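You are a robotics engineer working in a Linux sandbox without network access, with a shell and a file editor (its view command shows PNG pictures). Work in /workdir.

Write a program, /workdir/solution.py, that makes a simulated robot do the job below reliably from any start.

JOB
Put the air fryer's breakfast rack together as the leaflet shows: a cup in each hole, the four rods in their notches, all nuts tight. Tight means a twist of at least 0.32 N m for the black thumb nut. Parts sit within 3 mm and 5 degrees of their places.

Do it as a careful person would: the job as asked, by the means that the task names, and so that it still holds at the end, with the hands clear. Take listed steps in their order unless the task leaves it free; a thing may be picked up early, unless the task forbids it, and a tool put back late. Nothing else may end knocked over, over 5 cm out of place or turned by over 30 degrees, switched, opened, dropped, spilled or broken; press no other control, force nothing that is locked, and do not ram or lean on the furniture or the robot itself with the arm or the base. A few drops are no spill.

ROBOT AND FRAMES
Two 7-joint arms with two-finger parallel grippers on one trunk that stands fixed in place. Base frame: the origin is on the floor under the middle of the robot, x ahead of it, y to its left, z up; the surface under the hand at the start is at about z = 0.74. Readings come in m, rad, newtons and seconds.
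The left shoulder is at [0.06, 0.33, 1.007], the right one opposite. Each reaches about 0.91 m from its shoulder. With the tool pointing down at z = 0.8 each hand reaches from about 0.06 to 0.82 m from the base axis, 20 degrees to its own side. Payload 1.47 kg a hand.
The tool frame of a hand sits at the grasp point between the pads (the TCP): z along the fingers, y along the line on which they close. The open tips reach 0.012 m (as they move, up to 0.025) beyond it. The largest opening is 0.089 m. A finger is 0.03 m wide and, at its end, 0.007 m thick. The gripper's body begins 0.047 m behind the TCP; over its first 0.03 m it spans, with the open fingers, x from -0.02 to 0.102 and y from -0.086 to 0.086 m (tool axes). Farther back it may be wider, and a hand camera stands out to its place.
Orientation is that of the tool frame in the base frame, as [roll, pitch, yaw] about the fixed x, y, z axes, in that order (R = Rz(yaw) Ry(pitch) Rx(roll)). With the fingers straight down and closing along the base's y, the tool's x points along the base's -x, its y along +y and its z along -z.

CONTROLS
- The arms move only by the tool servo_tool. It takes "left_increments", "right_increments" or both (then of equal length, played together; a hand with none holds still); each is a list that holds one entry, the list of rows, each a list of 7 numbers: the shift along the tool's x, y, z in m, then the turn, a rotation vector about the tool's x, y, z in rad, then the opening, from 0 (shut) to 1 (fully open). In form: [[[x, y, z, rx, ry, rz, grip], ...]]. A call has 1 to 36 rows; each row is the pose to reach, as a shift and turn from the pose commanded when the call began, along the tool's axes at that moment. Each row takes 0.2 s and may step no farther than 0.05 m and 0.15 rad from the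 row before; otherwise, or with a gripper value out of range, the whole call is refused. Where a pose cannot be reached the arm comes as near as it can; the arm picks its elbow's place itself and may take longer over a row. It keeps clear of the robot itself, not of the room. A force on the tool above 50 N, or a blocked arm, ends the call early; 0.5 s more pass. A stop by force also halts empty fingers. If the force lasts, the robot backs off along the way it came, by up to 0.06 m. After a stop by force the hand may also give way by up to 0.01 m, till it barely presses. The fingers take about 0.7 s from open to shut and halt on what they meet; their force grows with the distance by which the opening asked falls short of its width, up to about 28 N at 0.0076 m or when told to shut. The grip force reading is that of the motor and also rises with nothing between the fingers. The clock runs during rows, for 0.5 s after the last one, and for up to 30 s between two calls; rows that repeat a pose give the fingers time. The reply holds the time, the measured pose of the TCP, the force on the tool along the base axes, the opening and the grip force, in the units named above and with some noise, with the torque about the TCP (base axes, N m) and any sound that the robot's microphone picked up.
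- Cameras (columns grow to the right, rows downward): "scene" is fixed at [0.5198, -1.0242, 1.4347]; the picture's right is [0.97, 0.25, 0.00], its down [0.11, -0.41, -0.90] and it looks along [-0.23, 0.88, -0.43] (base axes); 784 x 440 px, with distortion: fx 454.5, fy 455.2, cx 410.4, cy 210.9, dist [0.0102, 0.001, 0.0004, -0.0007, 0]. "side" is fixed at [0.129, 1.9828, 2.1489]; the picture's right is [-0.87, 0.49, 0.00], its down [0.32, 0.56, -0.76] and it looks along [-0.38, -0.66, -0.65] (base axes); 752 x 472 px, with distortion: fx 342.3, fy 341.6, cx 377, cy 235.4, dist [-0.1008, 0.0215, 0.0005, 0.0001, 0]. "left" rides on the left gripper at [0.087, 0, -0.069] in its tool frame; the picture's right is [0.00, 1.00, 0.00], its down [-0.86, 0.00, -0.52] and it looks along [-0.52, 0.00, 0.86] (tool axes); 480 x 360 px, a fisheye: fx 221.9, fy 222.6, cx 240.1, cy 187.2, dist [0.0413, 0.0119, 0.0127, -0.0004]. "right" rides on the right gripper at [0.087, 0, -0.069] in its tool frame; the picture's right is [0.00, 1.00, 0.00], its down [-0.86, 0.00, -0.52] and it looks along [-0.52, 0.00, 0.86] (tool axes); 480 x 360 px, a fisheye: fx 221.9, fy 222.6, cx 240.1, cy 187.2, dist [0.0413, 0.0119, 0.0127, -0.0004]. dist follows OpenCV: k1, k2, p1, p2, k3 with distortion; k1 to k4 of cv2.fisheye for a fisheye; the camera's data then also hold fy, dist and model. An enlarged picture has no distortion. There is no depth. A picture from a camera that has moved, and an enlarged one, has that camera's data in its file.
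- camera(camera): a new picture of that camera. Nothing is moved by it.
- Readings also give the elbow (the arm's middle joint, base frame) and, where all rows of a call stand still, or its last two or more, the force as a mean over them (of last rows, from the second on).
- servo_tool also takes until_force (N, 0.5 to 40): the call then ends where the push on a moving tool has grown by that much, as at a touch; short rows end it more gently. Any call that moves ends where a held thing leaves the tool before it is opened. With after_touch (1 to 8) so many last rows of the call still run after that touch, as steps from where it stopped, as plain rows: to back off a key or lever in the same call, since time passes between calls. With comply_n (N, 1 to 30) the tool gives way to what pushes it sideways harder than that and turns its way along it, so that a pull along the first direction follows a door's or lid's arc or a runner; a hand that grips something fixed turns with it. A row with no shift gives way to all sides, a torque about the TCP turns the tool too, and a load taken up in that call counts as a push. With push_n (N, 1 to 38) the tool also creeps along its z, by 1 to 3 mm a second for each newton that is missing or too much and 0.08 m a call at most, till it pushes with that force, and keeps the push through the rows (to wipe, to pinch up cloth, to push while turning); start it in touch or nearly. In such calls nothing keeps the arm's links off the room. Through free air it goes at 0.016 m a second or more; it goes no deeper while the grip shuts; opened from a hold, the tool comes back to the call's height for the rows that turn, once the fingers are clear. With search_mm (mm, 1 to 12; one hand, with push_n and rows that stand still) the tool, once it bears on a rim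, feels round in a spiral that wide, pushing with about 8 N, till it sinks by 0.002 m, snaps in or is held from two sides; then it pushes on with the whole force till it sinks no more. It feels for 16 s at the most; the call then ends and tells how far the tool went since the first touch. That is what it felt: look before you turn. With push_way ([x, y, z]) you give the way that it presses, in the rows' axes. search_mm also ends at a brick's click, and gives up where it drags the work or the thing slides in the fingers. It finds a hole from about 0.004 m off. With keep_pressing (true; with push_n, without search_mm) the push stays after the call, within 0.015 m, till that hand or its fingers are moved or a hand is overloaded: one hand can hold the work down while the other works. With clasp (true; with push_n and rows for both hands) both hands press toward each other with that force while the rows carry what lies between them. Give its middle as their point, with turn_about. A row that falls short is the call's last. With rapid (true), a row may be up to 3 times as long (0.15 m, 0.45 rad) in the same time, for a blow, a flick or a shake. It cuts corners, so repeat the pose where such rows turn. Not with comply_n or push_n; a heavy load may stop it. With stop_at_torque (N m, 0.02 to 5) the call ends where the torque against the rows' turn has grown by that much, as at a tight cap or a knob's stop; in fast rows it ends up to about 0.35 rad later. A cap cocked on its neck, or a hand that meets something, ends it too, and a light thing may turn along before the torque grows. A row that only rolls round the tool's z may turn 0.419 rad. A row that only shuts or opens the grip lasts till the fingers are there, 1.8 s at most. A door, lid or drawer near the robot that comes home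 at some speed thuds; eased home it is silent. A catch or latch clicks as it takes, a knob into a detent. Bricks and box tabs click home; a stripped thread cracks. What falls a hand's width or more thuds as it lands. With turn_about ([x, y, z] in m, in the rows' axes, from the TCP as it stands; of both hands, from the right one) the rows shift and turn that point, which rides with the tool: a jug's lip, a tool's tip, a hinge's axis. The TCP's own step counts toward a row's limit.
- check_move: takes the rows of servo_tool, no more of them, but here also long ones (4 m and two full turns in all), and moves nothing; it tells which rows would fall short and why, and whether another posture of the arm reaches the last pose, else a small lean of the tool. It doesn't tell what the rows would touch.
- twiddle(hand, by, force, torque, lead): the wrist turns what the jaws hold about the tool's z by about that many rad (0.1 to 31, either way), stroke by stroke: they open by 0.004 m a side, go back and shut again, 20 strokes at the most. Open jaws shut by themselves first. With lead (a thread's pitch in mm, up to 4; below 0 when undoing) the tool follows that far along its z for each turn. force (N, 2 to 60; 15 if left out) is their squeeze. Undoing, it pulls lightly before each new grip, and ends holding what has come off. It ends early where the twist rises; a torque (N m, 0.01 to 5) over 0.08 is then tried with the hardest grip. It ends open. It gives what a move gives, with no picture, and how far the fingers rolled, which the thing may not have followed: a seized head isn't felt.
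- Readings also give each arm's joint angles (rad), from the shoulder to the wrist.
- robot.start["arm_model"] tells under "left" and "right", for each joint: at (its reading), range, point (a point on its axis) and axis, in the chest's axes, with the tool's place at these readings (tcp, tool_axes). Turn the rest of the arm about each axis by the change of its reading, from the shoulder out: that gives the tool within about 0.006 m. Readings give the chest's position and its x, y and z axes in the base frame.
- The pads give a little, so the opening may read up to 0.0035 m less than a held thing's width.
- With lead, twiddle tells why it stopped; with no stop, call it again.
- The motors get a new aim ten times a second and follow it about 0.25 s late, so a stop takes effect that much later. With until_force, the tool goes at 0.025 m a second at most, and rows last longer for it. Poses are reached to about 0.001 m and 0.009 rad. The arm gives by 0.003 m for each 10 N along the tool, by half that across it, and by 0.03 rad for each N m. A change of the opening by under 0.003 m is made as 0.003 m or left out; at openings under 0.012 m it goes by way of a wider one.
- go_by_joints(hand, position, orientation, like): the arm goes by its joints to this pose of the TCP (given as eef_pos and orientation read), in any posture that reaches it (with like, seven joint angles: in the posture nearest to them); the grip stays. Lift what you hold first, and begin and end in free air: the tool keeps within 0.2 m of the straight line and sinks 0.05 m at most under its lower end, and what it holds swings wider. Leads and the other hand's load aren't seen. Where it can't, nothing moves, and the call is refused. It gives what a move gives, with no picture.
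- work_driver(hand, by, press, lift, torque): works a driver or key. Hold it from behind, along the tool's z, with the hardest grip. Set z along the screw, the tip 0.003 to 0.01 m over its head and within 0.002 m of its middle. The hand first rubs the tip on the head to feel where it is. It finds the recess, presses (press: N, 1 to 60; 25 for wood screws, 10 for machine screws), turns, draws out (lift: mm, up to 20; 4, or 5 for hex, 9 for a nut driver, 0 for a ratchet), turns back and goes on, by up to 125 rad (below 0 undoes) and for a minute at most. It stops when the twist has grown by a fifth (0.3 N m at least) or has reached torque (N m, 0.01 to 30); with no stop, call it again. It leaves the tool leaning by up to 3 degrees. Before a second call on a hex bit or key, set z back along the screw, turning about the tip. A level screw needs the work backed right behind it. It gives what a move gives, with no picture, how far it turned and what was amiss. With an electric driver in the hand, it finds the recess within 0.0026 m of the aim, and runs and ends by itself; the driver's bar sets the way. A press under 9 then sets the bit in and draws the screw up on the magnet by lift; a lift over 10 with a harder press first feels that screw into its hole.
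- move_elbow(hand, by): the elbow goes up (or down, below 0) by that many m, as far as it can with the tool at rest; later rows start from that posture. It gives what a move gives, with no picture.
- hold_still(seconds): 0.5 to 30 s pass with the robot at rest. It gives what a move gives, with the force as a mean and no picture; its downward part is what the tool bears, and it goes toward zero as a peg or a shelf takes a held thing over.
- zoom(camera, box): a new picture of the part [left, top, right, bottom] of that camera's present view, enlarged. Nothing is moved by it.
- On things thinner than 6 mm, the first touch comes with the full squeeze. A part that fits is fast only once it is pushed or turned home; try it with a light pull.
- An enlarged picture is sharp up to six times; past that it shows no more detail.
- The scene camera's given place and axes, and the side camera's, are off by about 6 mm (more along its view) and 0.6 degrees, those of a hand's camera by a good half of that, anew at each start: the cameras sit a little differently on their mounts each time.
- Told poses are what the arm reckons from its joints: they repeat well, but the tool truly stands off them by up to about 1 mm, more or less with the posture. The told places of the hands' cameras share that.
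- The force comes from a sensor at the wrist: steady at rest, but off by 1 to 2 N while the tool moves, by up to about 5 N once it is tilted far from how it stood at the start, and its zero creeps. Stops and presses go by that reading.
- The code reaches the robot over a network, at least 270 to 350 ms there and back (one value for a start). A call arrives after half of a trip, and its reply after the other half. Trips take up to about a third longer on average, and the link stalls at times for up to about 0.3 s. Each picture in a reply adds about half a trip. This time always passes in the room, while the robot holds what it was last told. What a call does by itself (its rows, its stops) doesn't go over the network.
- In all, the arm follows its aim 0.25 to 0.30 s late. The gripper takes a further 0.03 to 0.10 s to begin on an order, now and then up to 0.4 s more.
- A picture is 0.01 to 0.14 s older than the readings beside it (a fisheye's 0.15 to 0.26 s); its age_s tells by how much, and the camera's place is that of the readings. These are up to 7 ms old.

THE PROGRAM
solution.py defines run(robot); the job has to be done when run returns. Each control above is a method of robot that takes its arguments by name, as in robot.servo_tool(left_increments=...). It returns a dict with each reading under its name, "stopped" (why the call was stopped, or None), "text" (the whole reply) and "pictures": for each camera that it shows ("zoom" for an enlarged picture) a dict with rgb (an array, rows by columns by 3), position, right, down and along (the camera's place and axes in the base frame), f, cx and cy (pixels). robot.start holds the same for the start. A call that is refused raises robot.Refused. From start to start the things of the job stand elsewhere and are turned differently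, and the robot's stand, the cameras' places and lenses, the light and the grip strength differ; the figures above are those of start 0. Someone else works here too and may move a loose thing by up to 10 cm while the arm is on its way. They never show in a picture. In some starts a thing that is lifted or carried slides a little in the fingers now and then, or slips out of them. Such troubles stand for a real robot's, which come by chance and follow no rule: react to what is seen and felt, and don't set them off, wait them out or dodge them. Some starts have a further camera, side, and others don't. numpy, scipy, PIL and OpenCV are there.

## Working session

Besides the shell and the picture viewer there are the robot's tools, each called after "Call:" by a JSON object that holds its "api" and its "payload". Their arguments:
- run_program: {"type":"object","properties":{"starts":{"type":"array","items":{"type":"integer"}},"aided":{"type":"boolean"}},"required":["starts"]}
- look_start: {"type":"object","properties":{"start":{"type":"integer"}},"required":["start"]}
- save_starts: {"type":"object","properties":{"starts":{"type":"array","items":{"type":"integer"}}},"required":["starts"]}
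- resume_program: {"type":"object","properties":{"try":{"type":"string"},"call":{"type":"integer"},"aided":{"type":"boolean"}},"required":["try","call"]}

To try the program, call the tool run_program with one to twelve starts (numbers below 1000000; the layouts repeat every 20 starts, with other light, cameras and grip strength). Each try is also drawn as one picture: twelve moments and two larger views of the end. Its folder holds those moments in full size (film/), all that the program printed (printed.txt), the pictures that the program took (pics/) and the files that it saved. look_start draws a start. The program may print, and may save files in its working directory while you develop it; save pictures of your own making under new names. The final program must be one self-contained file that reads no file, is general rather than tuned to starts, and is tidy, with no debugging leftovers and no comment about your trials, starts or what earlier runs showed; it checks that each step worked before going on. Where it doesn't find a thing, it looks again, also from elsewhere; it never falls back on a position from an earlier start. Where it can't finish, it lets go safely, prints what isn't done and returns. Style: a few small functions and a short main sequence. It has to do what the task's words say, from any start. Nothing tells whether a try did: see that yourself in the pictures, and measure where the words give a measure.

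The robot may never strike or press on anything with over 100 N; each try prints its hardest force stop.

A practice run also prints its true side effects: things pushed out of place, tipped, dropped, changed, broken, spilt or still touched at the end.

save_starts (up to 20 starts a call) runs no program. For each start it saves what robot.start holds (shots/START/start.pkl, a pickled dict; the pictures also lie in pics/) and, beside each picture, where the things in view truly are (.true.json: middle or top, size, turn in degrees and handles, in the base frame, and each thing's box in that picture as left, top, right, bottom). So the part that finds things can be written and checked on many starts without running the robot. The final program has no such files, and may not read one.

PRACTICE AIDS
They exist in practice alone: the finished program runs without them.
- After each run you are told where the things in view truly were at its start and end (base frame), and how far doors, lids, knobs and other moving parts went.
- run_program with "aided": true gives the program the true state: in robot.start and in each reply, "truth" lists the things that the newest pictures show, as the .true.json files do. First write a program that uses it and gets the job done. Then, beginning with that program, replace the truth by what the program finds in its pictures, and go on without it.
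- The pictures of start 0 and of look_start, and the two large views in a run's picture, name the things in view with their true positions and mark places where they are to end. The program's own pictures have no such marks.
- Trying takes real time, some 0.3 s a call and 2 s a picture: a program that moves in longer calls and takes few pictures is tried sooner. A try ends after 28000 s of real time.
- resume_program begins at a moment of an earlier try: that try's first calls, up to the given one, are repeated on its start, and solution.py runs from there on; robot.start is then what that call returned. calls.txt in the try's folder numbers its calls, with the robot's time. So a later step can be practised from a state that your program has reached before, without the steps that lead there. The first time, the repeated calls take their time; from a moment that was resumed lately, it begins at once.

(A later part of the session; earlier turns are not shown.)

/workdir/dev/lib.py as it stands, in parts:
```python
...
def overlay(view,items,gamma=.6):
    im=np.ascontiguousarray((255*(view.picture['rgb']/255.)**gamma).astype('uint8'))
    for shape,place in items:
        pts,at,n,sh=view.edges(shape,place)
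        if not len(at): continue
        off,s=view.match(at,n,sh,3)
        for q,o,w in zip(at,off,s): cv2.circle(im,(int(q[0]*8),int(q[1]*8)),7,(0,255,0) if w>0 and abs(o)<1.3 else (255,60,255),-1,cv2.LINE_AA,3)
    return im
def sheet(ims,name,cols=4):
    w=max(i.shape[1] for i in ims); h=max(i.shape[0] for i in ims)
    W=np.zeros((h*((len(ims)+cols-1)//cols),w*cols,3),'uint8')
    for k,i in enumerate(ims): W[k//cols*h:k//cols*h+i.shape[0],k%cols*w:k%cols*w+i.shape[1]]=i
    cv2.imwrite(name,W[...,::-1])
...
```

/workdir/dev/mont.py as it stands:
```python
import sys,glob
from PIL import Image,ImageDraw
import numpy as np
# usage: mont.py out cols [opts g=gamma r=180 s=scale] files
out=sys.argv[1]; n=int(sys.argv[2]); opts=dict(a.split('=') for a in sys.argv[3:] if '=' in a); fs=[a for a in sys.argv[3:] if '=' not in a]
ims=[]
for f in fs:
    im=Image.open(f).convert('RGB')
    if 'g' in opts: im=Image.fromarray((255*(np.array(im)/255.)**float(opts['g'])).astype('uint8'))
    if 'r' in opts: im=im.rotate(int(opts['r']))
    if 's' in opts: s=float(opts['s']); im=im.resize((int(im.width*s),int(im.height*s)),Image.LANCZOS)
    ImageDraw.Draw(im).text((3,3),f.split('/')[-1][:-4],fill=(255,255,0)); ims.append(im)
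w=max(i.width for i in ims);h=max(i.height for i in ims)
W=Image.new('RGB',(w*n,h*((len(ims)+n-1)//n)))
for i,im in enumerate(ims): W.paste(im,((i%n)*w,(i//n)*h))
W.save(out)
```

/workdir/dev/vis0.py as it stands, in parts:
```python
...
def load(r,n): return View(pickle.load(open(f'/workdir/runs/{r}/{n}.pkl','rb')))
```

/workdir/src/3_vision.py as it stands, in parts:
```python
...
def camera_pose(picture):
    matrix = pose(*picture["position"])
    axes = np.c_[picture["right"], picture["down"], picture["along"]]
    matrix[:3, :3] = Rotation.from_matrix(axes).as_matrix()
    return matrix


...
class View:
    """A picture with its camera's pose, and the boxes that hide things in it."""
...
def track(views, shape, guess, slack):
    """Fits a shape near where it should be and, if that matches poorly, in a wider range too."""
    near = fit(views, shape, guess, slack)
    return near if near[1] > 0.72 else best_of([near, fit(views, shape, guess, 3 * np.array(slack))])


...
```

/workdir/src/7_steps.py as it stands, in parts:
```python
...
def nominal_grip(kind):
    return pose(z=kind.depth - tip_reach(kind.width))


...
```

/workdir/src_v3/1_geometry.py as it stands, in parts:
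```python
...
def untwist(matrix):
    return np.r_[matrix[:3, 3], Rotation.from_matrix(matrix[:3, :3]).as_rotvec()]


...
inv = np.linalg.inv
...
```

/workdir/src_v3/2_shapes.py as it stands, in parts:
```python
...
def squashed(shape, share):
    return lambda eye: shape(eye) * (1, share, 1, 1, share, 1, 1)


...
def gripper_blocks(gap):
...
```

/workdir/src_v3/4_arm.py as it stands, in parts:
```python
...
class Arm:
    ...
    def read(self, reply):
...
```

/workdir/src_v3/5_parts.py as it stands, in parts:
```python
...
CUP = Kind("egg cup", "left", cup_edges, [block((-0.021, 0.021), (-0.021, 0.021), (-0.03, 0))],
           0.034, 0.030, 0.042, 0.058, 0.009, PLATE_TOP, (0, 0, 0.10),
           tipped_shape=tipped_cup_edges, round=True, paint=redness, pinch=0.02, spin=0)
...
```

```bash
cd /workdir; grep -v "jaws" runs/052_start56/log.txt | sed -n 1,130p | cut -c1-220
```

```text
[5 9s f3] rack found [(array([499.,  98., 741.]), (20.4), (1.0)), (array([482.,  57., 747.]), (-69.5), (0.43)), (array([541.,  79., 741.]), (-69.7), (0.46))]
[17 30s f15] calibrated right [-3.43  0.19 -3.27 -2.22  3.14 -2.84] rms 0.1304 [0.8  0.86 0.79 0.8 ] [497.44  96.41] 20.5781
[20 38s f18] tray [ 523.64 -204.36  748.44] 0.0579 0.8831
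[25 47s f21] rack found [(array([500.,  98., 740.]), (20.5), (0.98)), (array([457., 117., 735.]), (110.3), (0.46)), (array([519., 140., 740.]), (110.4), (0.45))]
[37 68s f33] calibrated left [ 2.35 -1.08 -5.62 -3.4  -4.95 -2.83] rms 0.1318 [0.85 0.76 0.78 0.81] [499.37  98.25] 20.6166
[40 77s f36] tray [528.76 367.27 749.  ] 1.6604 0.9091
[40 77s f36] === step 0 real 42
[43 81s f44] cup plate candidates [([0.604, 0.368], 92, '', 0.52), ([0.605, 0.314], 91, '', 0.21), ([0.602, 0.422], 92, '', 0.15), ([0.439, 0.385], 91, '', 0.11), ([0.478, 0.313], -180, '', 0.09), ([0.443, 0.352], 95, ''
[47 88s f45] cup plate seen at [604.13 367.45 756.79] 91.6 0.96
[52 98s f45] gripped 0.0119 22.2 [ 0.2  0.1 -0.1] [ 0.33 -0.06  0.06  2.9  -1.43 -0.16]
[58 104s f46] grip [-0.05  0.21  0.53 -0.6   1.27 -0.41] 0.9 0.0119
[63 104s f47] rack [-0.31 -0.18 -0.38 -0.   -0.    0.6 ] 0.9
[67 116s f47] over [-0.43  0.08 -0.52 -4.2  -0.72 -4.84] [ 0.1 -0.2 -1.7]
[68 121s f47] down 5 0.4836 [-0.2 -0.2 -0.9] [ 0.08 -0.07 -0.01]
[76 129s f48] cup plate seated [ 0.67 -0.13  0.48 -1.14 -3.   -3.44] 0.98
[81 134s f49] cup plate seen at [500.08  97.89 760.44] 20.4 0.97
[86 144s f49] gripped 0.0119 24.2 [-0.5  0.5  0.9] [-0.14 -0.11  0.31  1.59  0.    2.34]
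[87 150s f49] drawn [-0.19  0.32  0.21  1.59 -2.    1.99] [ 1.2  0.1 -0.3] [-0.03 -0.02  0.02]
[89 154s f49] === step 1 real 89
[93 160s f55] egg cup candidates [([0.477, 0.441], 0, '', 0.69), ([0.48, 0.289], 0, '', 0.69), ([0.478, 0.365], 0, '', 0.66), ([0.402, 0.439], 0, '', 0.63), ([0.406, 0.286], 0, '', 0.62), ([0.404, 0.362], 0, '', 0.61)]
[96 166s f56] egg cup seen at [476.67 440.09 773.82] 14.9 0.94
[101 175s f56] gripped 0.0299 21.1 [-1.1 -0.3  3.8] [ 0.78  0.16  1.6  -3.59  2.01 -5.39]
[106 182s f57] grip [ -2.83   1.    -1.23   8.37 -64.06   5.26] 0.79 0.0302
[107 182s f58] rack [ 1.09  1.41 -0.14 -0.   -0.   -1.4 ] 0.77
[108 182s f59] plate [-0.96 -0.94  0.1  -0.    0.   -0.19] 0.94
[110 187s f59] over [-0.17 -0.01 -0.41 -1.98 -1.03 -1.08] [-0.3  0.1  0. ]
[111 190s f59] down 5 0.7991 [-0.2  0.1  0. ] [ 0.   -0.06  0.  ]
[118 198s f60] egg cup seated [ 1.02 -1.51 -0.53 -0.24  0.49 -0.  ] 0.91
[118 198s f60] === step 2 real 114
[122 205s f65] egg cup candidates [([0.478, 0.365], 0, '', 0.68), ([0.481, 0.289], 0, '', 0.63), ([0.402, 0.439], 0, '', 0.62), ([0.404, 0.363], 0, '', 0.6), ([0.406, 0.287], 0, '', 0.58)]
[125 210s f66] egg cup seen at [478.78 364.03 773.6 ] 4.8 0.93
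[130 218s f66] gripped 0.031 21.7 [-0.2  0.1  2.3] [ 0.3   0.07  0.92  1.59 -5.   -1.33]
[135 225s f67] grip [-1.56  1.03 -1.61 -6.9   1.94  1.35] 0.77 0.031
[136 225s f68] rack [-0.59 -0.3  -0.32 -0.    0.    0.44] 0.94
[137 225s f69] plate [-0.88 -0.93  0.13  0.    0.   -0.96] 0.95
[141 233s f69] over [ 0.03 -0.39  0.09  1.69 -1.06  0.73] [-0.3 -0.2  0. ]
[142 235s f69] down 5 -1.0094 [0.1 0.1 0.4] [-0.05 -0.01 -0.02]
[149 243s f70] egg cup seated [ 1.18 -0.97 -0.43  0.17  0.64  0.  ] 0.94
[149 243s f70] === step 3 real 142
[153 250s f74] egg cup candidates [([0.402, 0.439], 0, '', 0.65), ([0.404, 0.363], 0, '', 0.62), ([0.481, 0.289], 0, '', 0.58), ([0.406, 0.287], 0, '', 0.55)]
[156 255s f75] egg cup seen at [402.74 438.08 773.52] 17.7 0.92
[161 264s f75] gripped 0.0299 19.1 [-0.5  0.1  3.1] [0.46 0.09 1.1  1.59 3.   3.43]
[166 272s f76] grip [ -1.83  -0.05  -0.51  -5.19 -10.93  -3.43] 0.87 0.0299
[168 272s f77] rack [0.08 0.24 0.11 0.   0.   0.37] 0.86
[169 272s f78] plate [-0.89 -0.77  0.12  0.    0.   -0.35] 0.94
[171 278s f78] over [-0.08  0.07 -0.29  3.35 -1.9   3.48] [-0.5  0.2  0.2]
[172 280s f78] down 5 0.1156 [-0.1  0.2  0.5] [-0.05 -0.04 -0.02]
[179 288s f79] egg cup seated [ 0.32  0.38 -0.42 -0.25  0.73 -0.  ] 0.95
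[179 288s f79] === step 4 real 171
[183 297s f82] egg cup candidates [([0.48, 0.289], 0, '', 0.68), ([0.406, 0.287], 0, '', 0.63), ([0.404, 0.363], 0, '', 0.6)]
[186 301s f83] egg cup seen at [481.06 288.45 773.54] -5.6 0.94
[191 310s f83] gripped 0.031 21.1 [-0.5 -0.2  3.1] [ 0.51  0.09  1.38 -0.41  2.    3.96]
[196 318s f84] grip [ -3.99   0.16  -2.19   1.04 -15.3   -3.97] 0.85 0.031
[198 318s f85] rack [-0.15 -0.35  0.2   0.    0.   -1.1 ] 0.86
[199 318s f86] plate [-0.95 -0.63  0.36  0.    0.    0.11] 0.94
[201 324s f86] over [-0.26 -0.14  0.23  0.42 -3.3  -0.82] [-0.1  0.2  0.1]
[202 326s f86] down 5 -1.6652 [-0.2  0.2  3.1] [ 0.07 -0.05 -0.02]
[209 334s f87] egg cup seated [ 2.43  0.03 -0.25  0.11 -0.13  0.  ] 0.98
[209 334s f87] === step 5 real 200
[213 342s f89] egg cup candidates [([0.404, 0.363], 0, '', 0.63), ([0.406, 0.287], 0, '', 0.59)]
[216 347s f90] egg cup seen at [404.97 362.47 773.45] 5.5 0.95
[221 356s f90] gripped 0.031 22.1 [-0.5 -0.1  2.9] [ 0.24  0.2   1.38 -0.41  1.   -4.63]
[226 362s f91] grip [-0.95  0.54 -2.31 -2.34  3.41  4.63] 0.84 0.031
[228 362s f92] rack [-0.79  1.13 -0.07 -0.   -0.    0.62] 0.81
[229 362s f93] plate [-0.49 -0.83  0.22 -0.   -0.   -1.13] 0.89
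[233 371s f93] over [-0.44  0.01  0.39  3.25  0.41  1.2 ] [ 0.   0.1 -0.1]
[234 373s f93] down 5 -1.5115 [ 0.2 -0.1  0.2] [ 0.01  0.01 -0.03]
[241 381s f94] egg cup seated [ 0.61 -0.67 -0.38 -0.35  0.    0.  ] 0.87
[241 381s f94] === step 6 real 230
[245 388s f95] egg cup candidates [([0.406, 0.287], 0, '', 0.57)]
[248 392s f96] egg cup seen at [407.06 286.59 773.55] -7.1 0.95
[253 402s f96] gripped 0.0302 21.1 [-0.3  0.1  2.7] [ 0.59 -0.03  1.38 -1.59  4.   -2.78]
[258 410s f97] grip [-0.78  0.71 -1.19  5.28  0.46  2.79] 0.92 0.0302
[260 410s f98] rack [ 0.07 -0.2   0.09 -0.   -0.    1.39] 0.79
[261 410s f99] plate [-0.51 -0.71  0.2  -0.   -0.   -2.3 ] 0.92
[263 416s f99] over [-0.18  0.04  0.23  3.69 -1.53 -1.04] [ 0.1 -0.1 -0.1]
[264 418s f99] down 5 -0.5737 [ 0.4 -0.1 -0.1] [-0.03  0.02 -0.02]
[271 425s f100] egg cup seated [-0.19 -0.52 -0.28  0.01 -0.35 -0.  ] 0.9
[271 425s f100] === step 7 real 257
[278 434s f101] side frame seen at [ 622.64 -160.72  805.44] 90.0 0.96
[283 445s f101] gripped 0.0029 24.7 [0.1 0.  0.2] [-0.38 -0.36 -0.2  -1.59 -0.    3.29]
[289 451s f102] grip [-0.4   0.48  0.62  0.53 -4.66  1.34] 0.89 0.0029
[292 451s f103] rack [-1.72 -1.75 -0.38  0.    0.   -2.81] 0.8
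[296 460s f103] over [-0.1   0.27  0.06  0.13  7.34 -0.98] [-0.4  0.1 -0.4]
[297 465s f103] down 5 7.2626 [-0.2 -0.3  0.5] [ 0.07 -0.03  0.  ]
[298 466s f103] down 10 5.5626 [-0.4 -0.2  0.5] [ 0.01 -0.04  0.01]
[299 484s f103] TEXT servo_tool ['the right tool went since the first touch: [-0.0009, -0.0017, -0.0005]']
[299 484s f103] felt 5.0626 [-1.8   1.1  -0.5  -2.03  4.98  7.01] [1.7 0.8 2.3] [ 0.18 -0.09 -0.13]
[300 485s f103] down 10 5.0626 [-0.4 -0.1  1.5] [ 0.09 -0.02  0.01]
[301 503s f103] TEXT servo_tool ['the right tool went since the first touch: [-0.001, -0.0008, -0.0004]']
[301 503s f103] felt 4.6626 [-0.7   1.3  -0.4   1.23  0.01 -7.  ] [2.1 0.8 3.7] [-0.06 -0.08  0.02]
[301 503s f103] TROUBLE the side frame didn't go home
[301 503s f103] === step t301 real 337
[307 509s f104] grip [  0.4    0.3   -4.06   0.31 -12.49   0.88] 0.87 0.0029
[310 509s f105] rack [-3.37 -1.3  -0.52  0.    0.   -9.46] 0.73
[312 516s f105] over [-0.3  -0.09  0.57 -1.29 -5.49  1.02] [-0.1 -0.4 -0.4]
[313 521s f105] down 5 -0.0251 [-0.3  0.   0.4] [-0.02 -0.05  0.  ]
[321 529s f106] side frame seated [ 0.29 -0.08 -0.16  1.2  -3.93 -0.85] 0.86
[321 529s f106] === step 8 real 359
[325 533s f107] side frame seen at [ 662.68 -160.69  805.84] 90.0 0.9
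[330 544s f107] gripped 0.0029 25.3 [-0.2  0.   0.1] [-0.21  0.09  0.29  0.59  2.    2.93]
[336 550s f108] grip [-0.14  0.19 -0.04  0.8  -5.83  1.58] 0.87 0.0029
[339 550s f109] rack [-0.13  0.67 -0.42  0.    0.    0.21] 0.88
[341 557s f109] over [ 0.23  0.07  0.1   2.39 -3.83  1.52] [-0.3 -0.3 -0.6]
[342 562s f109] down 5 -0.0026 [-0.4 -0.4  1. ] [-0.07 -0.02  0.  ]
[350 570s f110] side frame seated [ 0.48  0.01 -0.05  0.98 -3.48 -0.  ] 0.88
[350 570s f110] === step 9 real 387
[354 576s f111] sausage rod seen at [ 502.07 -205.28  757.84] 90.0 0.93
[359 585s f111] gripped 0.0119 25.1 [-0.2 -0.2  0.2] [-0.22  0.04  0.31 -1.59 -0.    0.61]
[365 593s f113] grip [ 0.04 -0.68 -0.32  1.59 -0.44 -0.76] 0.71 0.0119
[366 593s f114] rack [-0.3  -0.48 -0.01 -0.   -0.   -0.66] 0.82
[370 601s f114] over [-0.    0.71  0.33 -0.    3.56  1.63] [-0.3 -0.1 -0.1]
[371 603s f114] down 5 0.3321 [-0.5 -0.1  0.8] [-0.01 -0.11  0.  ]
[379 611s f115] sausage rod seated [-0.75  0.05 -0.34 -0.   -1.08  2.55] 0.83
[379 611s f115] === step 10 real 409
[383 617s f116] sausage rod seen at [ 463.63 -205.18  757.57] 90.0 0.93
[388 626s f116] gripped 0.0115 24.7 [-0.2  0.   0.3] [ 0.12 -0.26  0.09  0.41 -2.    0.37]
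[394 634s f117] grip [-0.28 -0.54  0.73 -0.41  3.18 -0.9 ] 0.76 0.0115
[395 634s f118] rack [-0.9  -0.28 -0.1  -0.   -0.    0.1 ] 0.79
[397 639s f118] over [-0.4   0.17  0.08 -0.82 -3.82 -0.62] [-0.3 -0.3 -0.2]
[398 641s f118] down 5 0.3809 [-0.3 -0.3  0.6] [0.02 0.04 0.01]
[406 649s f119] sausage rod seated [-0.95 -0.49 -0.28 -0.   -1.03 -2.11] 0.79
[406 649s f119] === step 11 real 432
[410 655s f120] sausage rod seen at [ 425.42 -205.11  757.66] 90.0 0.87
[415 664s f120] gripped 0.0115 25.1 [-0.3 -0.3  0.1] [-0.29 -0.31 -0.11  3.59  0.01  3.28]
[421 672s f121] grip [-0.07 -0.48  0.66 -3.59 -0.39 -0.31] 0.77 0.0115
[422 672s f122] rack [-0.03 -0.73 -0.12 -0.   -0.   -0.25] 0.75
[424 677s f122] over [ 0.42  0.16 -0.19 -2.   -2.38  0.23] [-0.5 -0.4 -0.2]
[425 679s f122] down 5 0.3111 [-0.5 -0.3  0.4] [ 0.05 -0.01  0.  ]
[433 687s f123] sausage rod seated [ 0.18 -0.97  0.09 -0.    0.57  3.62] 0.81
```

```bash
cd /workdir; sed -n 88,125p runs/051_start56/calls.txt | tr '\n' ';'; echo; sed -n 88,125p runs/052_start56/calls.txt | tr '\n' ';'; echo; cat runs/051_start56/pics/128_zoom.json; echo; cat runs/051_start56/pics/139_zoom.json; ls runs/051_start56/pics/*.png | tail -40 | xargs -n1 basename | tr '\n' ' '; ls runs/051_start56/film
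```

```text
88 144.7 s servo_tool;89 147.5 s go_by_joints;90 149.6 s servo_tool;91 149.9 s camera;92 153.2 s go_by_joints;93 154.5 s servo_tool;94 154.8 s zoom;95 156.3 s servo_tool;96 158.0 s servo_tool;97 159.6 s servo_tool;98 162.2 s servo_tool;99 163.9 s servo_tool;100 165.6 s servo_tool;101 167.0 s servo_tool;102 169.2 s go_by_joints;103 170.4 s servo_tool;104 170.7 s zoom;105 171.6 s zoom;106 172.2 s zoom;107 173.8 s servo_tool;108 176.2 s servo_tool;109 178.2 s servo_tool;110 180.1 s servo_tool;111 182.5 s servo_tool;112 183.9 s go_by_joints;113 185.1 s servo_tool;114 185.4 s zoom;115 186.2 s zoom;116 186.8 s zoom;117 188.2 s servo_tool;118 190.5 s servo_tool;119 192.5 s servo_tool;120 194.3 s servo_tool;121 196.8 s servo_tool;122 198.0 s go_by_joints;123 199.2 s servo_tool;124 199.5 s zoom;125 200.3 s zoom;
88 152.5 s servo_tool;89 154.0 s servo_tool;90 155.6 s servo_tool;91 158.4 s go_by_joints;92 160.5 s servo_tool;93 160.8 s camera;94 164.2 s go_by_joints;95 165.5 s servo_tool;96 165.7 s zoom;97 167.3 s servo_tool;98 169.0 s servo_tool;99 170.6 s servo_tool;100 173.3 s servo_tool;101 174.9 s servo_tool;102 177.1 s servo_tool;103 178.6 s servo_tool;104 180.9 s go_by_joints;105 182.2 s servo_tool;106 182.4 s zoom;107 183.1 s zoom;108 183.7 s zoom;109 185.2 s servo_tool;110 187.4 s servo_tool;111 189.6 s servo_tool;112 191.1 s servo_tool;113 192.5 s servo_tool;114 193.6 s servo_tool;115 195.2 s servo_tool;116 196.4 s go_by_joints;117 197.6 s servo_tool;118 197.9 s zoom;119 199.5 s servo_tool;120 203.3 s go_by_joints;121 204.6 s servo_tool;122 204.9 s camera;123 208.2 s go_by_joints;124 209.5 s servo_tool;125 209.7 s zoom;
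{"position": [0.4641, -0.0158, 0.9755], "right": [-0.9999, -0.0116, 0.0011], "down": [-0.0093, 0.8554, 0.5178], "along": [-0.0069, 0.5178, -0.8555], "f": 1000.5, "cx": 260.1, "cy": 74.3, "age_s": 0.205}
{"position": [0.4655, -0.0216, 0.9586], "right": [-0.9994, -0.0074, 0.0348], "down": [0.0144, 0.81, 0.5862], "along": [-0.0326, 0.5863, -0.8093], "f": 916.8, "cx": 274.9, "cy": 43.0, "age_s": 0.219}053_left.png 058_zoom.png 059_zoom.png 071_zoom.png 073_zoom.png 074_zoom.png 075_zoom.png 076_zoom.png 077_zoom.png 078_zoom.png 091_zoom.png 092_zoom.png 096_zoom.png 098_zoom.png 113_left.png 116_zoom.png 128_zoom.png 129_zoom.png 130_zoom.png 139_zoom.png 140_zoom.png 142_zoom.png 151_zoom.png 152_zoom.png 153_zoom.png 163_zoom.png 164_zoom.png 165_zoom.png 174_zoom.png 175_zoom.png 176_zoom.png 185_zoom.png 186_zoom.png 187_zoom.png 196_zoom.png 197_zoom.png 199_zoom.png 209_zoom.png 210_zoom.png 211_zoom.png 00_0s.png
01_20s.png
02_47s.png
03_71s.png
04_88s.png
05_103s.png
06_132s.png
07_158s.png
08_186s.png
09_220s.png
10_272s.png
11_302s.png
```

```bash
cd /workdir; cat > /tmp/a56.py <<'E'
exec(open('/workdir/dev/lib.py').read())
for f in sorted(glob.glob('/workdir/src/[4-7]_*.py')): exec(open(f).read())
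from PIL import Image
d=pickle.load(open('/workdir/runs/052_start56/ck1.pkl','rb')); a=d['arms'][0]
ims=[]
for n in (128,139,151,163,174,185,196,209):
    p=json.load(open(f'/workdir/runs/051_start56/pics/{n}_zoom.json')); p['rgb']=np.array(Image.open(f'/workdir/runs/051_start56/pics/{n}_zoom.png').convert('RGB'))
    hand=camera_pose(p)@inv(a['told_mount']); cam=hand@a['mount']; gap=0.030
    v=View(p,cam,[(hand,gripper_blocks(gap))])
    if n==128: grip=nominal_grip(CUP)
    shape=squashed(CUP.shape,(gap+.001)/.044)
    pl,sh=track([v],shape,hand@grip,(0.005,0.001,0.004,0.015,0.08,0))
    grip=inv(hand)@pl
    print(n,'hand',hand[:3,3]*1e3,np.degrees(Rotation.from_matrix(hand[:3,:3]).as_euler('xyz')),'grip',untwist(inv(nominal_grip(CUP))@grip)*1e3,round(sh,2))
    ims.append(overlay(v,[(shape,pl)]))
sheet(ims,'/tmp/m.png')
E
python3 /tmp/a56.py
```

```text
128 hand [462.97  69.95 905.46] [  0.01   0.04 -89.38] grip [ -1.28   1.28  10.54  25.58 -68.35  -0.01] 0.69
139 hand [462.58  69.62 895.91] [ -1.94   4.77 -89.78] grip [ -1.69   1.3   10.    27.98 -73.71  -0.  ] 0.72
151 hand [462.39  69.87 895.25] [ -2.01   4.72 -89.91] grip [ -2.04   1.43  13.15  26.69 -74.99  -0.07] 0.68
163 hand [462.43  70.89 891.7 ] [ -2.16   4.37 -89.99] grip [ -1.22   1.51  14.35  25.51 -76.37  -0.13] 0.65
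174 hand [462.15  70.94 891.52] [ -2.06   4.51 -89.92] grip [ -1.08   1.46  14.35  25.68 -68.45  -0.01] 0.69
185 hand [461.97  70.76 891.17] [ -2.2    5.17 -89.91] grip [ -1.08   1.52  14.57  22.84 -76.54  -0.21] 0.69
196 hand [462.37  70.72 891.49] [ -2.23   4.49 -89.88] grip [ -0.9    1.69  13.9   19.61 -43.58   0.04] 0.63
209 hand [461.84  70.13 891.95] [ -2.24   4.15 -89.74] grip [ -1.15   1.77  13.25  14.74 -32.15   0.05] 0.65
```

View /tmp/m.png

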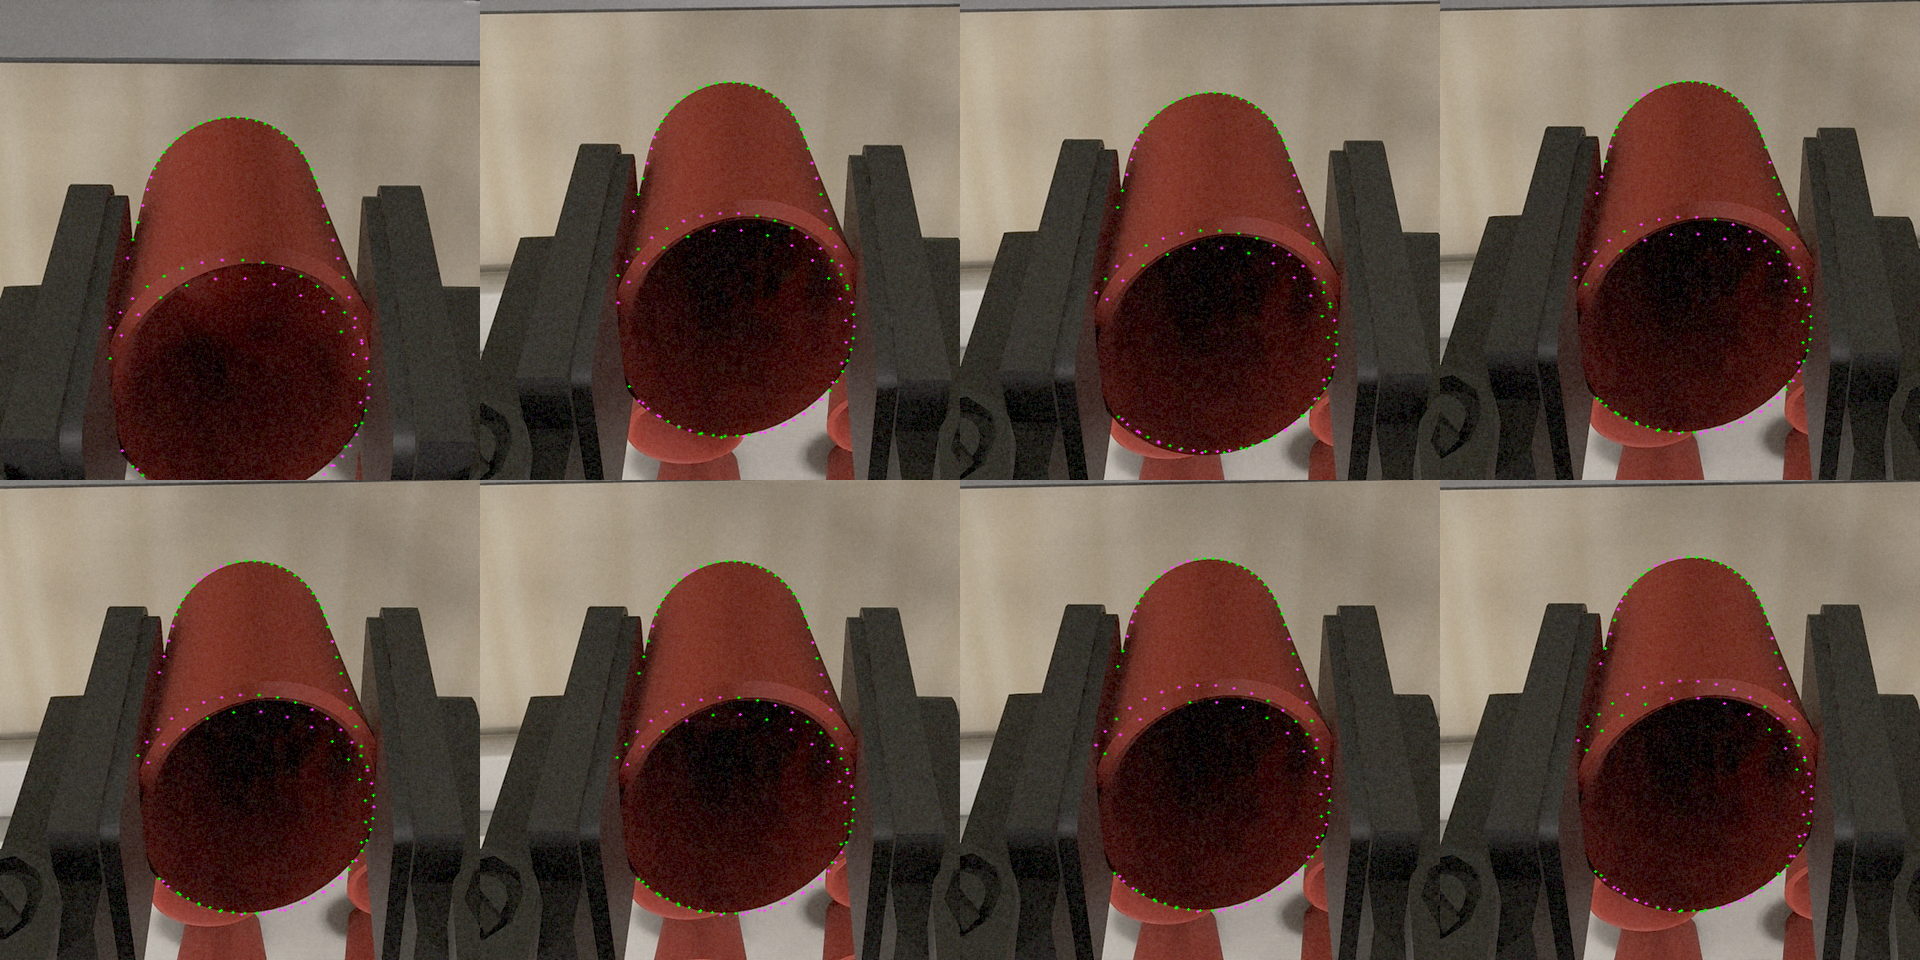

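```bash
cd /workdir; cat > /tmp/l59.py <<'E'
import glob,json,numpy as np
for f in sorted(glob.glob('/workdir/runs/051_start59/pics/*.json'),key=lambda f:int(f.split('/')[-1].split('_')[0])):
    p=json.load(open(f)); n=int(f.split('/')[-1].split('_')[0])
    if n>600: print(f.split('/')[-1][:-5],p['position'],round(p['f']),end=' | ')
E
python3 /tmp/l59.py | cut -c1-7000; echo; tail -3 runs/051_start59/calls.txt
```

```text
601_zoom [0.4147, 0.0283, 0.9613] 1255 | 602_zoom [0.4147, 0.0283, 0.9613] 238 | 603_zoom [0.4147, 0.0283, 0.9613] 1250 | 614_zoom [0.4282, 0.0404, 1.0205] 1252 | 617_zoom [0.407, 0.0615, 1.0204] 1261 | 620_right [0.5233, -0.203, 1.0493] 222 | 623_zoom [0.7249, -0.275, 0.9546] 1253 | 634_zoom [0.414, 0.0271, 0.9618] 1266 | 635_zoom [0.414, 0.0271, 0.9618] 239 | 636_zoom [0.414, 0.0271, 0.9618] 1268 | 648_zoom [0.4281, 0.0408, 1.021] 1270 | 651_zoom [0.4068, 0.0618, 1.0208] 1261 | 654_right [0.524, -0.2035, 1.0502] 222 | 657_zoom [0.609, -0.3979, 0.9546] 1253 | 668_zoom [0.414, 0.0265, 0.9605] 1266 | 669_zoom [0.4141, 0.0265, 0.9606] 238 | 670_zoom [0.4141, 0.0265, 0.9606] 1253 | 681_zoom [0.4282, 0.0402, 1.0208] 1253 | 684_right [0.5235, -0.2025, 1.0491] 222 | 687_zoom [0.6873, -0.5495, 0.9551] 1257 | 691_zoom [0.7003, -0.5116, 0.9547] 1264 | 695_zoom [0.6741, -0.5867, 0.9548] 1253 | 700_zoom [0.3719, -0.4857, 0.955] 1253 | 704_zoom [0.3894, -0.4494, 0.9551] 1261 | 708_zoom [0.3538, -0.5212, 0.9544] 1264 | 712_zoom [0.3637, -0.1002, 0.9543] 1257 | 716_zoom [0.3394, -0.069, 0.9548] 1270 | 720_zoom [0.3878, -0.1327, 0.9544] 1252 | 725_zoom [0.6247, -0.5471, 0.9546] 1253 | 729_zoom [0.639, -0.5097, 0.9545] 1261 | 733_zoom [0.6109, -0.5845, 0.9542] 1264 | 737_right [0.5941, -0.1229, 1.0488] 222 | 740_zoom [0.4926, -0.035, 0.9542] 1257 | 744_zoom [0.4837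, 0.0034, 0.9544] 1253 | 748_zoom [0.5027, -0.0745, 0.955] 1262 | 762_right [0.5236, -0.2031, 1.0491] 222 | 765_zoom [0.3709, -0.4863, 0.9542] 1270 | 769_zoom [0.3885, -0.4505, 0.9539] 1252 | 773_zoom [0.3519, -0.522, 0.954] 1262 | 777_zoom [0.6248, -0.5495, 0.9544] 1252 | 782_zoom [0.6395, -0.5117, 0.9539] 1264 | 786_zoom [0.6103, -0.5863, 0.9544] 1262 | 790_zoom [0.4162, -0.566, 0.9545] 1253 | 794_zoom [0.4383, -0.5328, 0.9544] 1264 | 798_zoom [0.3942, -0.599, 0.9546] 1264 | 802_zoom [0.3646, -0.1015, 0.9548] 1253 | 806_zoom [0.3396, -0.0699, 0.9551] 1253 | 810_zoom [0.3878, -0.1339, 0.9551] 1262 | 815_right [0.5936, -0.1233, 1.0495] 222 | 818_zoom [0.4953, -0.0478, 0.9548] 1257 | 822_zoom [0.4937, -0.0076, 0.955] 1264 | 826_zoom [0.4974, -0.088, 0.9542] 1252 | 837_right [0.5232, -0.2028, 1.0496] 222 | 840_zoom [0.3716, -0.485, 0.9545] 1253 | 844_zoom [0.3893, -0.4496, 0.9551] 1252 | 849_zoom [0.3535, -0.5219, 0.9543] 1252 | 853_zoom [0.3639, -0.101, 0.9547] 1257 | 857_zoom [0.3402, -0.0693, 0.9547] 1253 | 861_zoom [0.3884, -0.1332, 0.9547] 1252 | 865_zoom [0.6245, -0.5479, 0.9546] 1257 | 869_zoom [0.6396, -0.5108, 0.954] 1252 | 873_zoom [0.6107, -0.5857, 0.9538] 1252 | 877_zoom [0.4183, -0.5623, 0.9546] 1257 | 882_zoom [0.4402, -0.5281, 0.9545] 1264 | 886_zoom [0.3967, -0.5957, 0.9547] 1264 | 890_right [0.5943, -0.1229, 1.0491] 222 | 893_zoom [0.411, 0.0127, 0.9546] 1252 | 897_zoom [0.3722, 0.0015, 0.9544] 1261 | 901_zoom [0.4496, 0.0248, 0.9541] 1252 | 912_right [0.5244, -0.2032, 1.0494] 222 | 916_zoom [0.6252, -0.5487, 0.9546] 1252 | 920_zoom [0.6402, -0.5112, 0.9549] 1253 | 924_zoom [0.6111, -0.5857, 0.9549] 1252 | 928_zoom [0.3712, -0.4858, 0.9548] 1270 | 932_zoom [0.3888, -0.4503, 0.9553] 1252 | 936_zoom [0.3537, -0.5215, 0.9542] 1253 | 940_zoom [0.364, -0.1015,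 0.9543] 1257 | 944_zoom [0.3401, -0.0692, 0.9545] 1266 | 948_zoom [0.3881, -0.1336, 0.9544] 1264 | 952_zoom [0.4165, -0.5648, 0.9547] 1257 | 957_zoom [0.4394, -0.5315, 0.9545] 1264 | 961_zoom [0.3949, -0.5985, 0.9542] 1262 | 965_right [0.5939, -0.1231, 1.0494] 222 | 968_zoom [0.3981, 0.0086, 0.9544] 1257 | 972_zoom [0.3633, -0.0097, 0.9546] 1252 | 976_zoom [0.4339, 0.0274, 0.9542] 1264 | 987_right [0.5243, -0.2031, 1.0494] 222 | 990_zoom [0.4156, -0.5669, 0.9543] 1259 | 995_zoom [0.4373, -0.5338, 0.9543] 1253 | 999_zoom [0.3934, -0.6004, 0.9541] 1268 | 1003_zoom [0.6252, -0.5479, 0.9542] 1257 | 1007_zoom [0.6398, -0.5102, 0.9542] 1252 | 1011_zoom [0.6113, -0.5845, 0.9547] 1252 | 1015_zoom [0.3718, -0.4864, 0.9547] 1257 | 1019_zoom [0.3896, -0.451, 0.9547] 1252 | 1023_zoom [0.3536, -0.5219, 0.9541] 1262 | 1027_zoom [0.3641, -0.1009, 0.9544] 1253 | 1031_zoom [0.3404, -0.0691, 0.9543] 1252 | 1035_zoom [0.3888, -0.1333, 0.9543] 1262 | 1040_right [0.5938, -0.1234, 1.0495] 222 | 1043_zoom [0.4949, -0.0598, 0.9548] 1257 | 1047_zoom [0.501, -0.0208, 0.9547] 1261 | 1051_zoom [0.4888, -0.0997, 0.954] 1264 | 1061_right [0.5237, -0.2033, 1.0491] 222 | 1064_zoom [0.3718, -0.4846, 0.9548] 1257 | 1068_zoom [0.3894, -0.4492, 0.9545] 1253 | 1072_zoom [0.3541, -0.521, 0.954] 1264 | 1076_zoom [0.3643, -0.1014, 0.9548] 1257 | 1080_zoom [0.3404, -0.0693, 0.9547] 1264 | 1084_zoom [0.3882, -0.1332, 0.9543] 1264 | 1089_zoom [0.6248, -0.5498, 0.9545] 1257 | 1093_zoom [0.6391, -0.5121, 0.9544] 1252 | 1097_zoom [0.6099, -0.5863, 0.9543] 1252 | 1101_zoom [0.4162, -0.5657, 0.9543] 1253 | 1105_zoom [0.4381, -0.5321, 0.9546] 1264 | 1109_zoom [0.3943, -0.5988, 0.9543] 1262 | 1113_zoom [0.799, -0.5431, 0.9541] 1253 | 1117_zoom [0.8103, -0.5052, 0.9539] 1261 | 1121_zoom [0.7876, -0.5819, 0.9545] 1259 |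 1125_right [0.5937, -0.1233, 1.0493] 222 | 1128_zoom [0.4961, -0.0477, 0.9545] 1253 | 1132_zoom [0.4943, -0.0079, 0.9543] 1261 | 1137_zoom [0.4981, -0.0866, 0.9539] 1253 | 1149_right [0.5237, -0.2029, 1.0499] 222 | 1152_zoom [0.3716, -0.4867, 0.9546] 1253 | 1156_zoom [0.3899, -0.4503, 0.9545] 1252 | 1160_zoom [0.3537, -0.5218, 0.9543] 1252 | 1164_zoom [0.4161, -0.5656, 0.9547] 1253 | 1168_zoom [0.4383, -0.5328, 0.9548] 1264 | 1172_zoom [0.3939, -0.599, 0.9548] 1264 | 1176_zoom [0.6261, -0.5488, 0.9543] 1257 | 1180_zoom [0.6399, -0.5117, 0.9544] 1261 | 1184_zoom [0.6112, -0.5868, 0.9547] 1252 | 1189_zoom [0.3643, -0.101, 0.9543] 1253 | 1193_zoom [0.3406, -0.0694, 0.9544] 1253 | 1197_zoom [0.3885, -0.1335, 0.9543] 1264 | 1201_right [0.5939, -0.1233, 1.0497] 222 | 1204_zoom [0.4677, -0.105, 0.9546] 1253 | 1208_zoom [0.5004, -0.0819, 0.9546] 1261 | 1212_zoom [0.4352, -0.1279, 0.9545] 1261 | 1222_right [0.5234, -0.203, 1.0487] 222 | 1225_zoom [0.3716, -0.4861, 0.9543] 1268 | 1229_zoom [0.3899, -0.4501, 0.9541] 1261 | 1233_zoom [0.3531, -0.522, 0.9545] 1262 | 1237_zoom [0.7481, -0.5452, 0.9543] 1257 | 1242_zoom [0.7596, -0.5071, 0.9546] 1264 | 1246_zoom [0.7359, -0.5832, 0.9544] 1252 | 1250_zoom [0.6249, -0.5463, 0.9546] 1253 | 1254_zoom [0.6396, -0.5093, 0.9547] 1264 | 1258_zoom [0.6109, -0.5843, 0.9544] 1252 | 1262_zoom [0.3649, -0.1013, 0.954] 1253 | 1266_zoom [0.3405, -0.0695, 0.9545] 1252 | 1270_zoom [0.3887, -0.133, 0.9542] 1264 | 1274_zoom [0.4181, -0.5629, 0.9543] 1257 | 1278_zoom [0.4406, -0.5296, 0.954] 1264 | 1282_zoom [0.3968, -0.5968, 0.9542] 1264 | 1286_right [0.5937, -0.1224, 1.0496] 222 | 1289_zoom [0.496, -0.0472, 0.954] 1268 | 1293_zoom [0.4939, -0.0073, 0.9542] 1261 | 1297_zoom [0.4977, -0.0874, 0.9542] 1252 | 

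1235 2238.5 s servo_tool
1236 2241.0 s go_by_joints
1237 2242.3 s servo_tool
```

```bash
cd /workdir; P=runs/051_start59/pics; ls $P/5[4-9]*.png | xargs -n1 basename | tr '\n' ' '; python3 dev/mont.py /tmp/m.png 5 g=0.55 s=0.8 $P/{601,602,603,614,617,634,635,636,648,651,668,669,670,681,684}_*.png; python3 dev/mont.py /tmp/m2.png 5 g=0.55 s=0.8 $P/{737,740,744,748,818,822,826,893,897,901}_*.png
```

```text
540_zoom.png 541_zoom.png 553_zoom.png 554_zoom.png 558_right.png 561_zoom.png 572_zoom.png 573_zoom.png 574_zoom.png 584_zoom.png 587_right.png 590_zoom.png 
```

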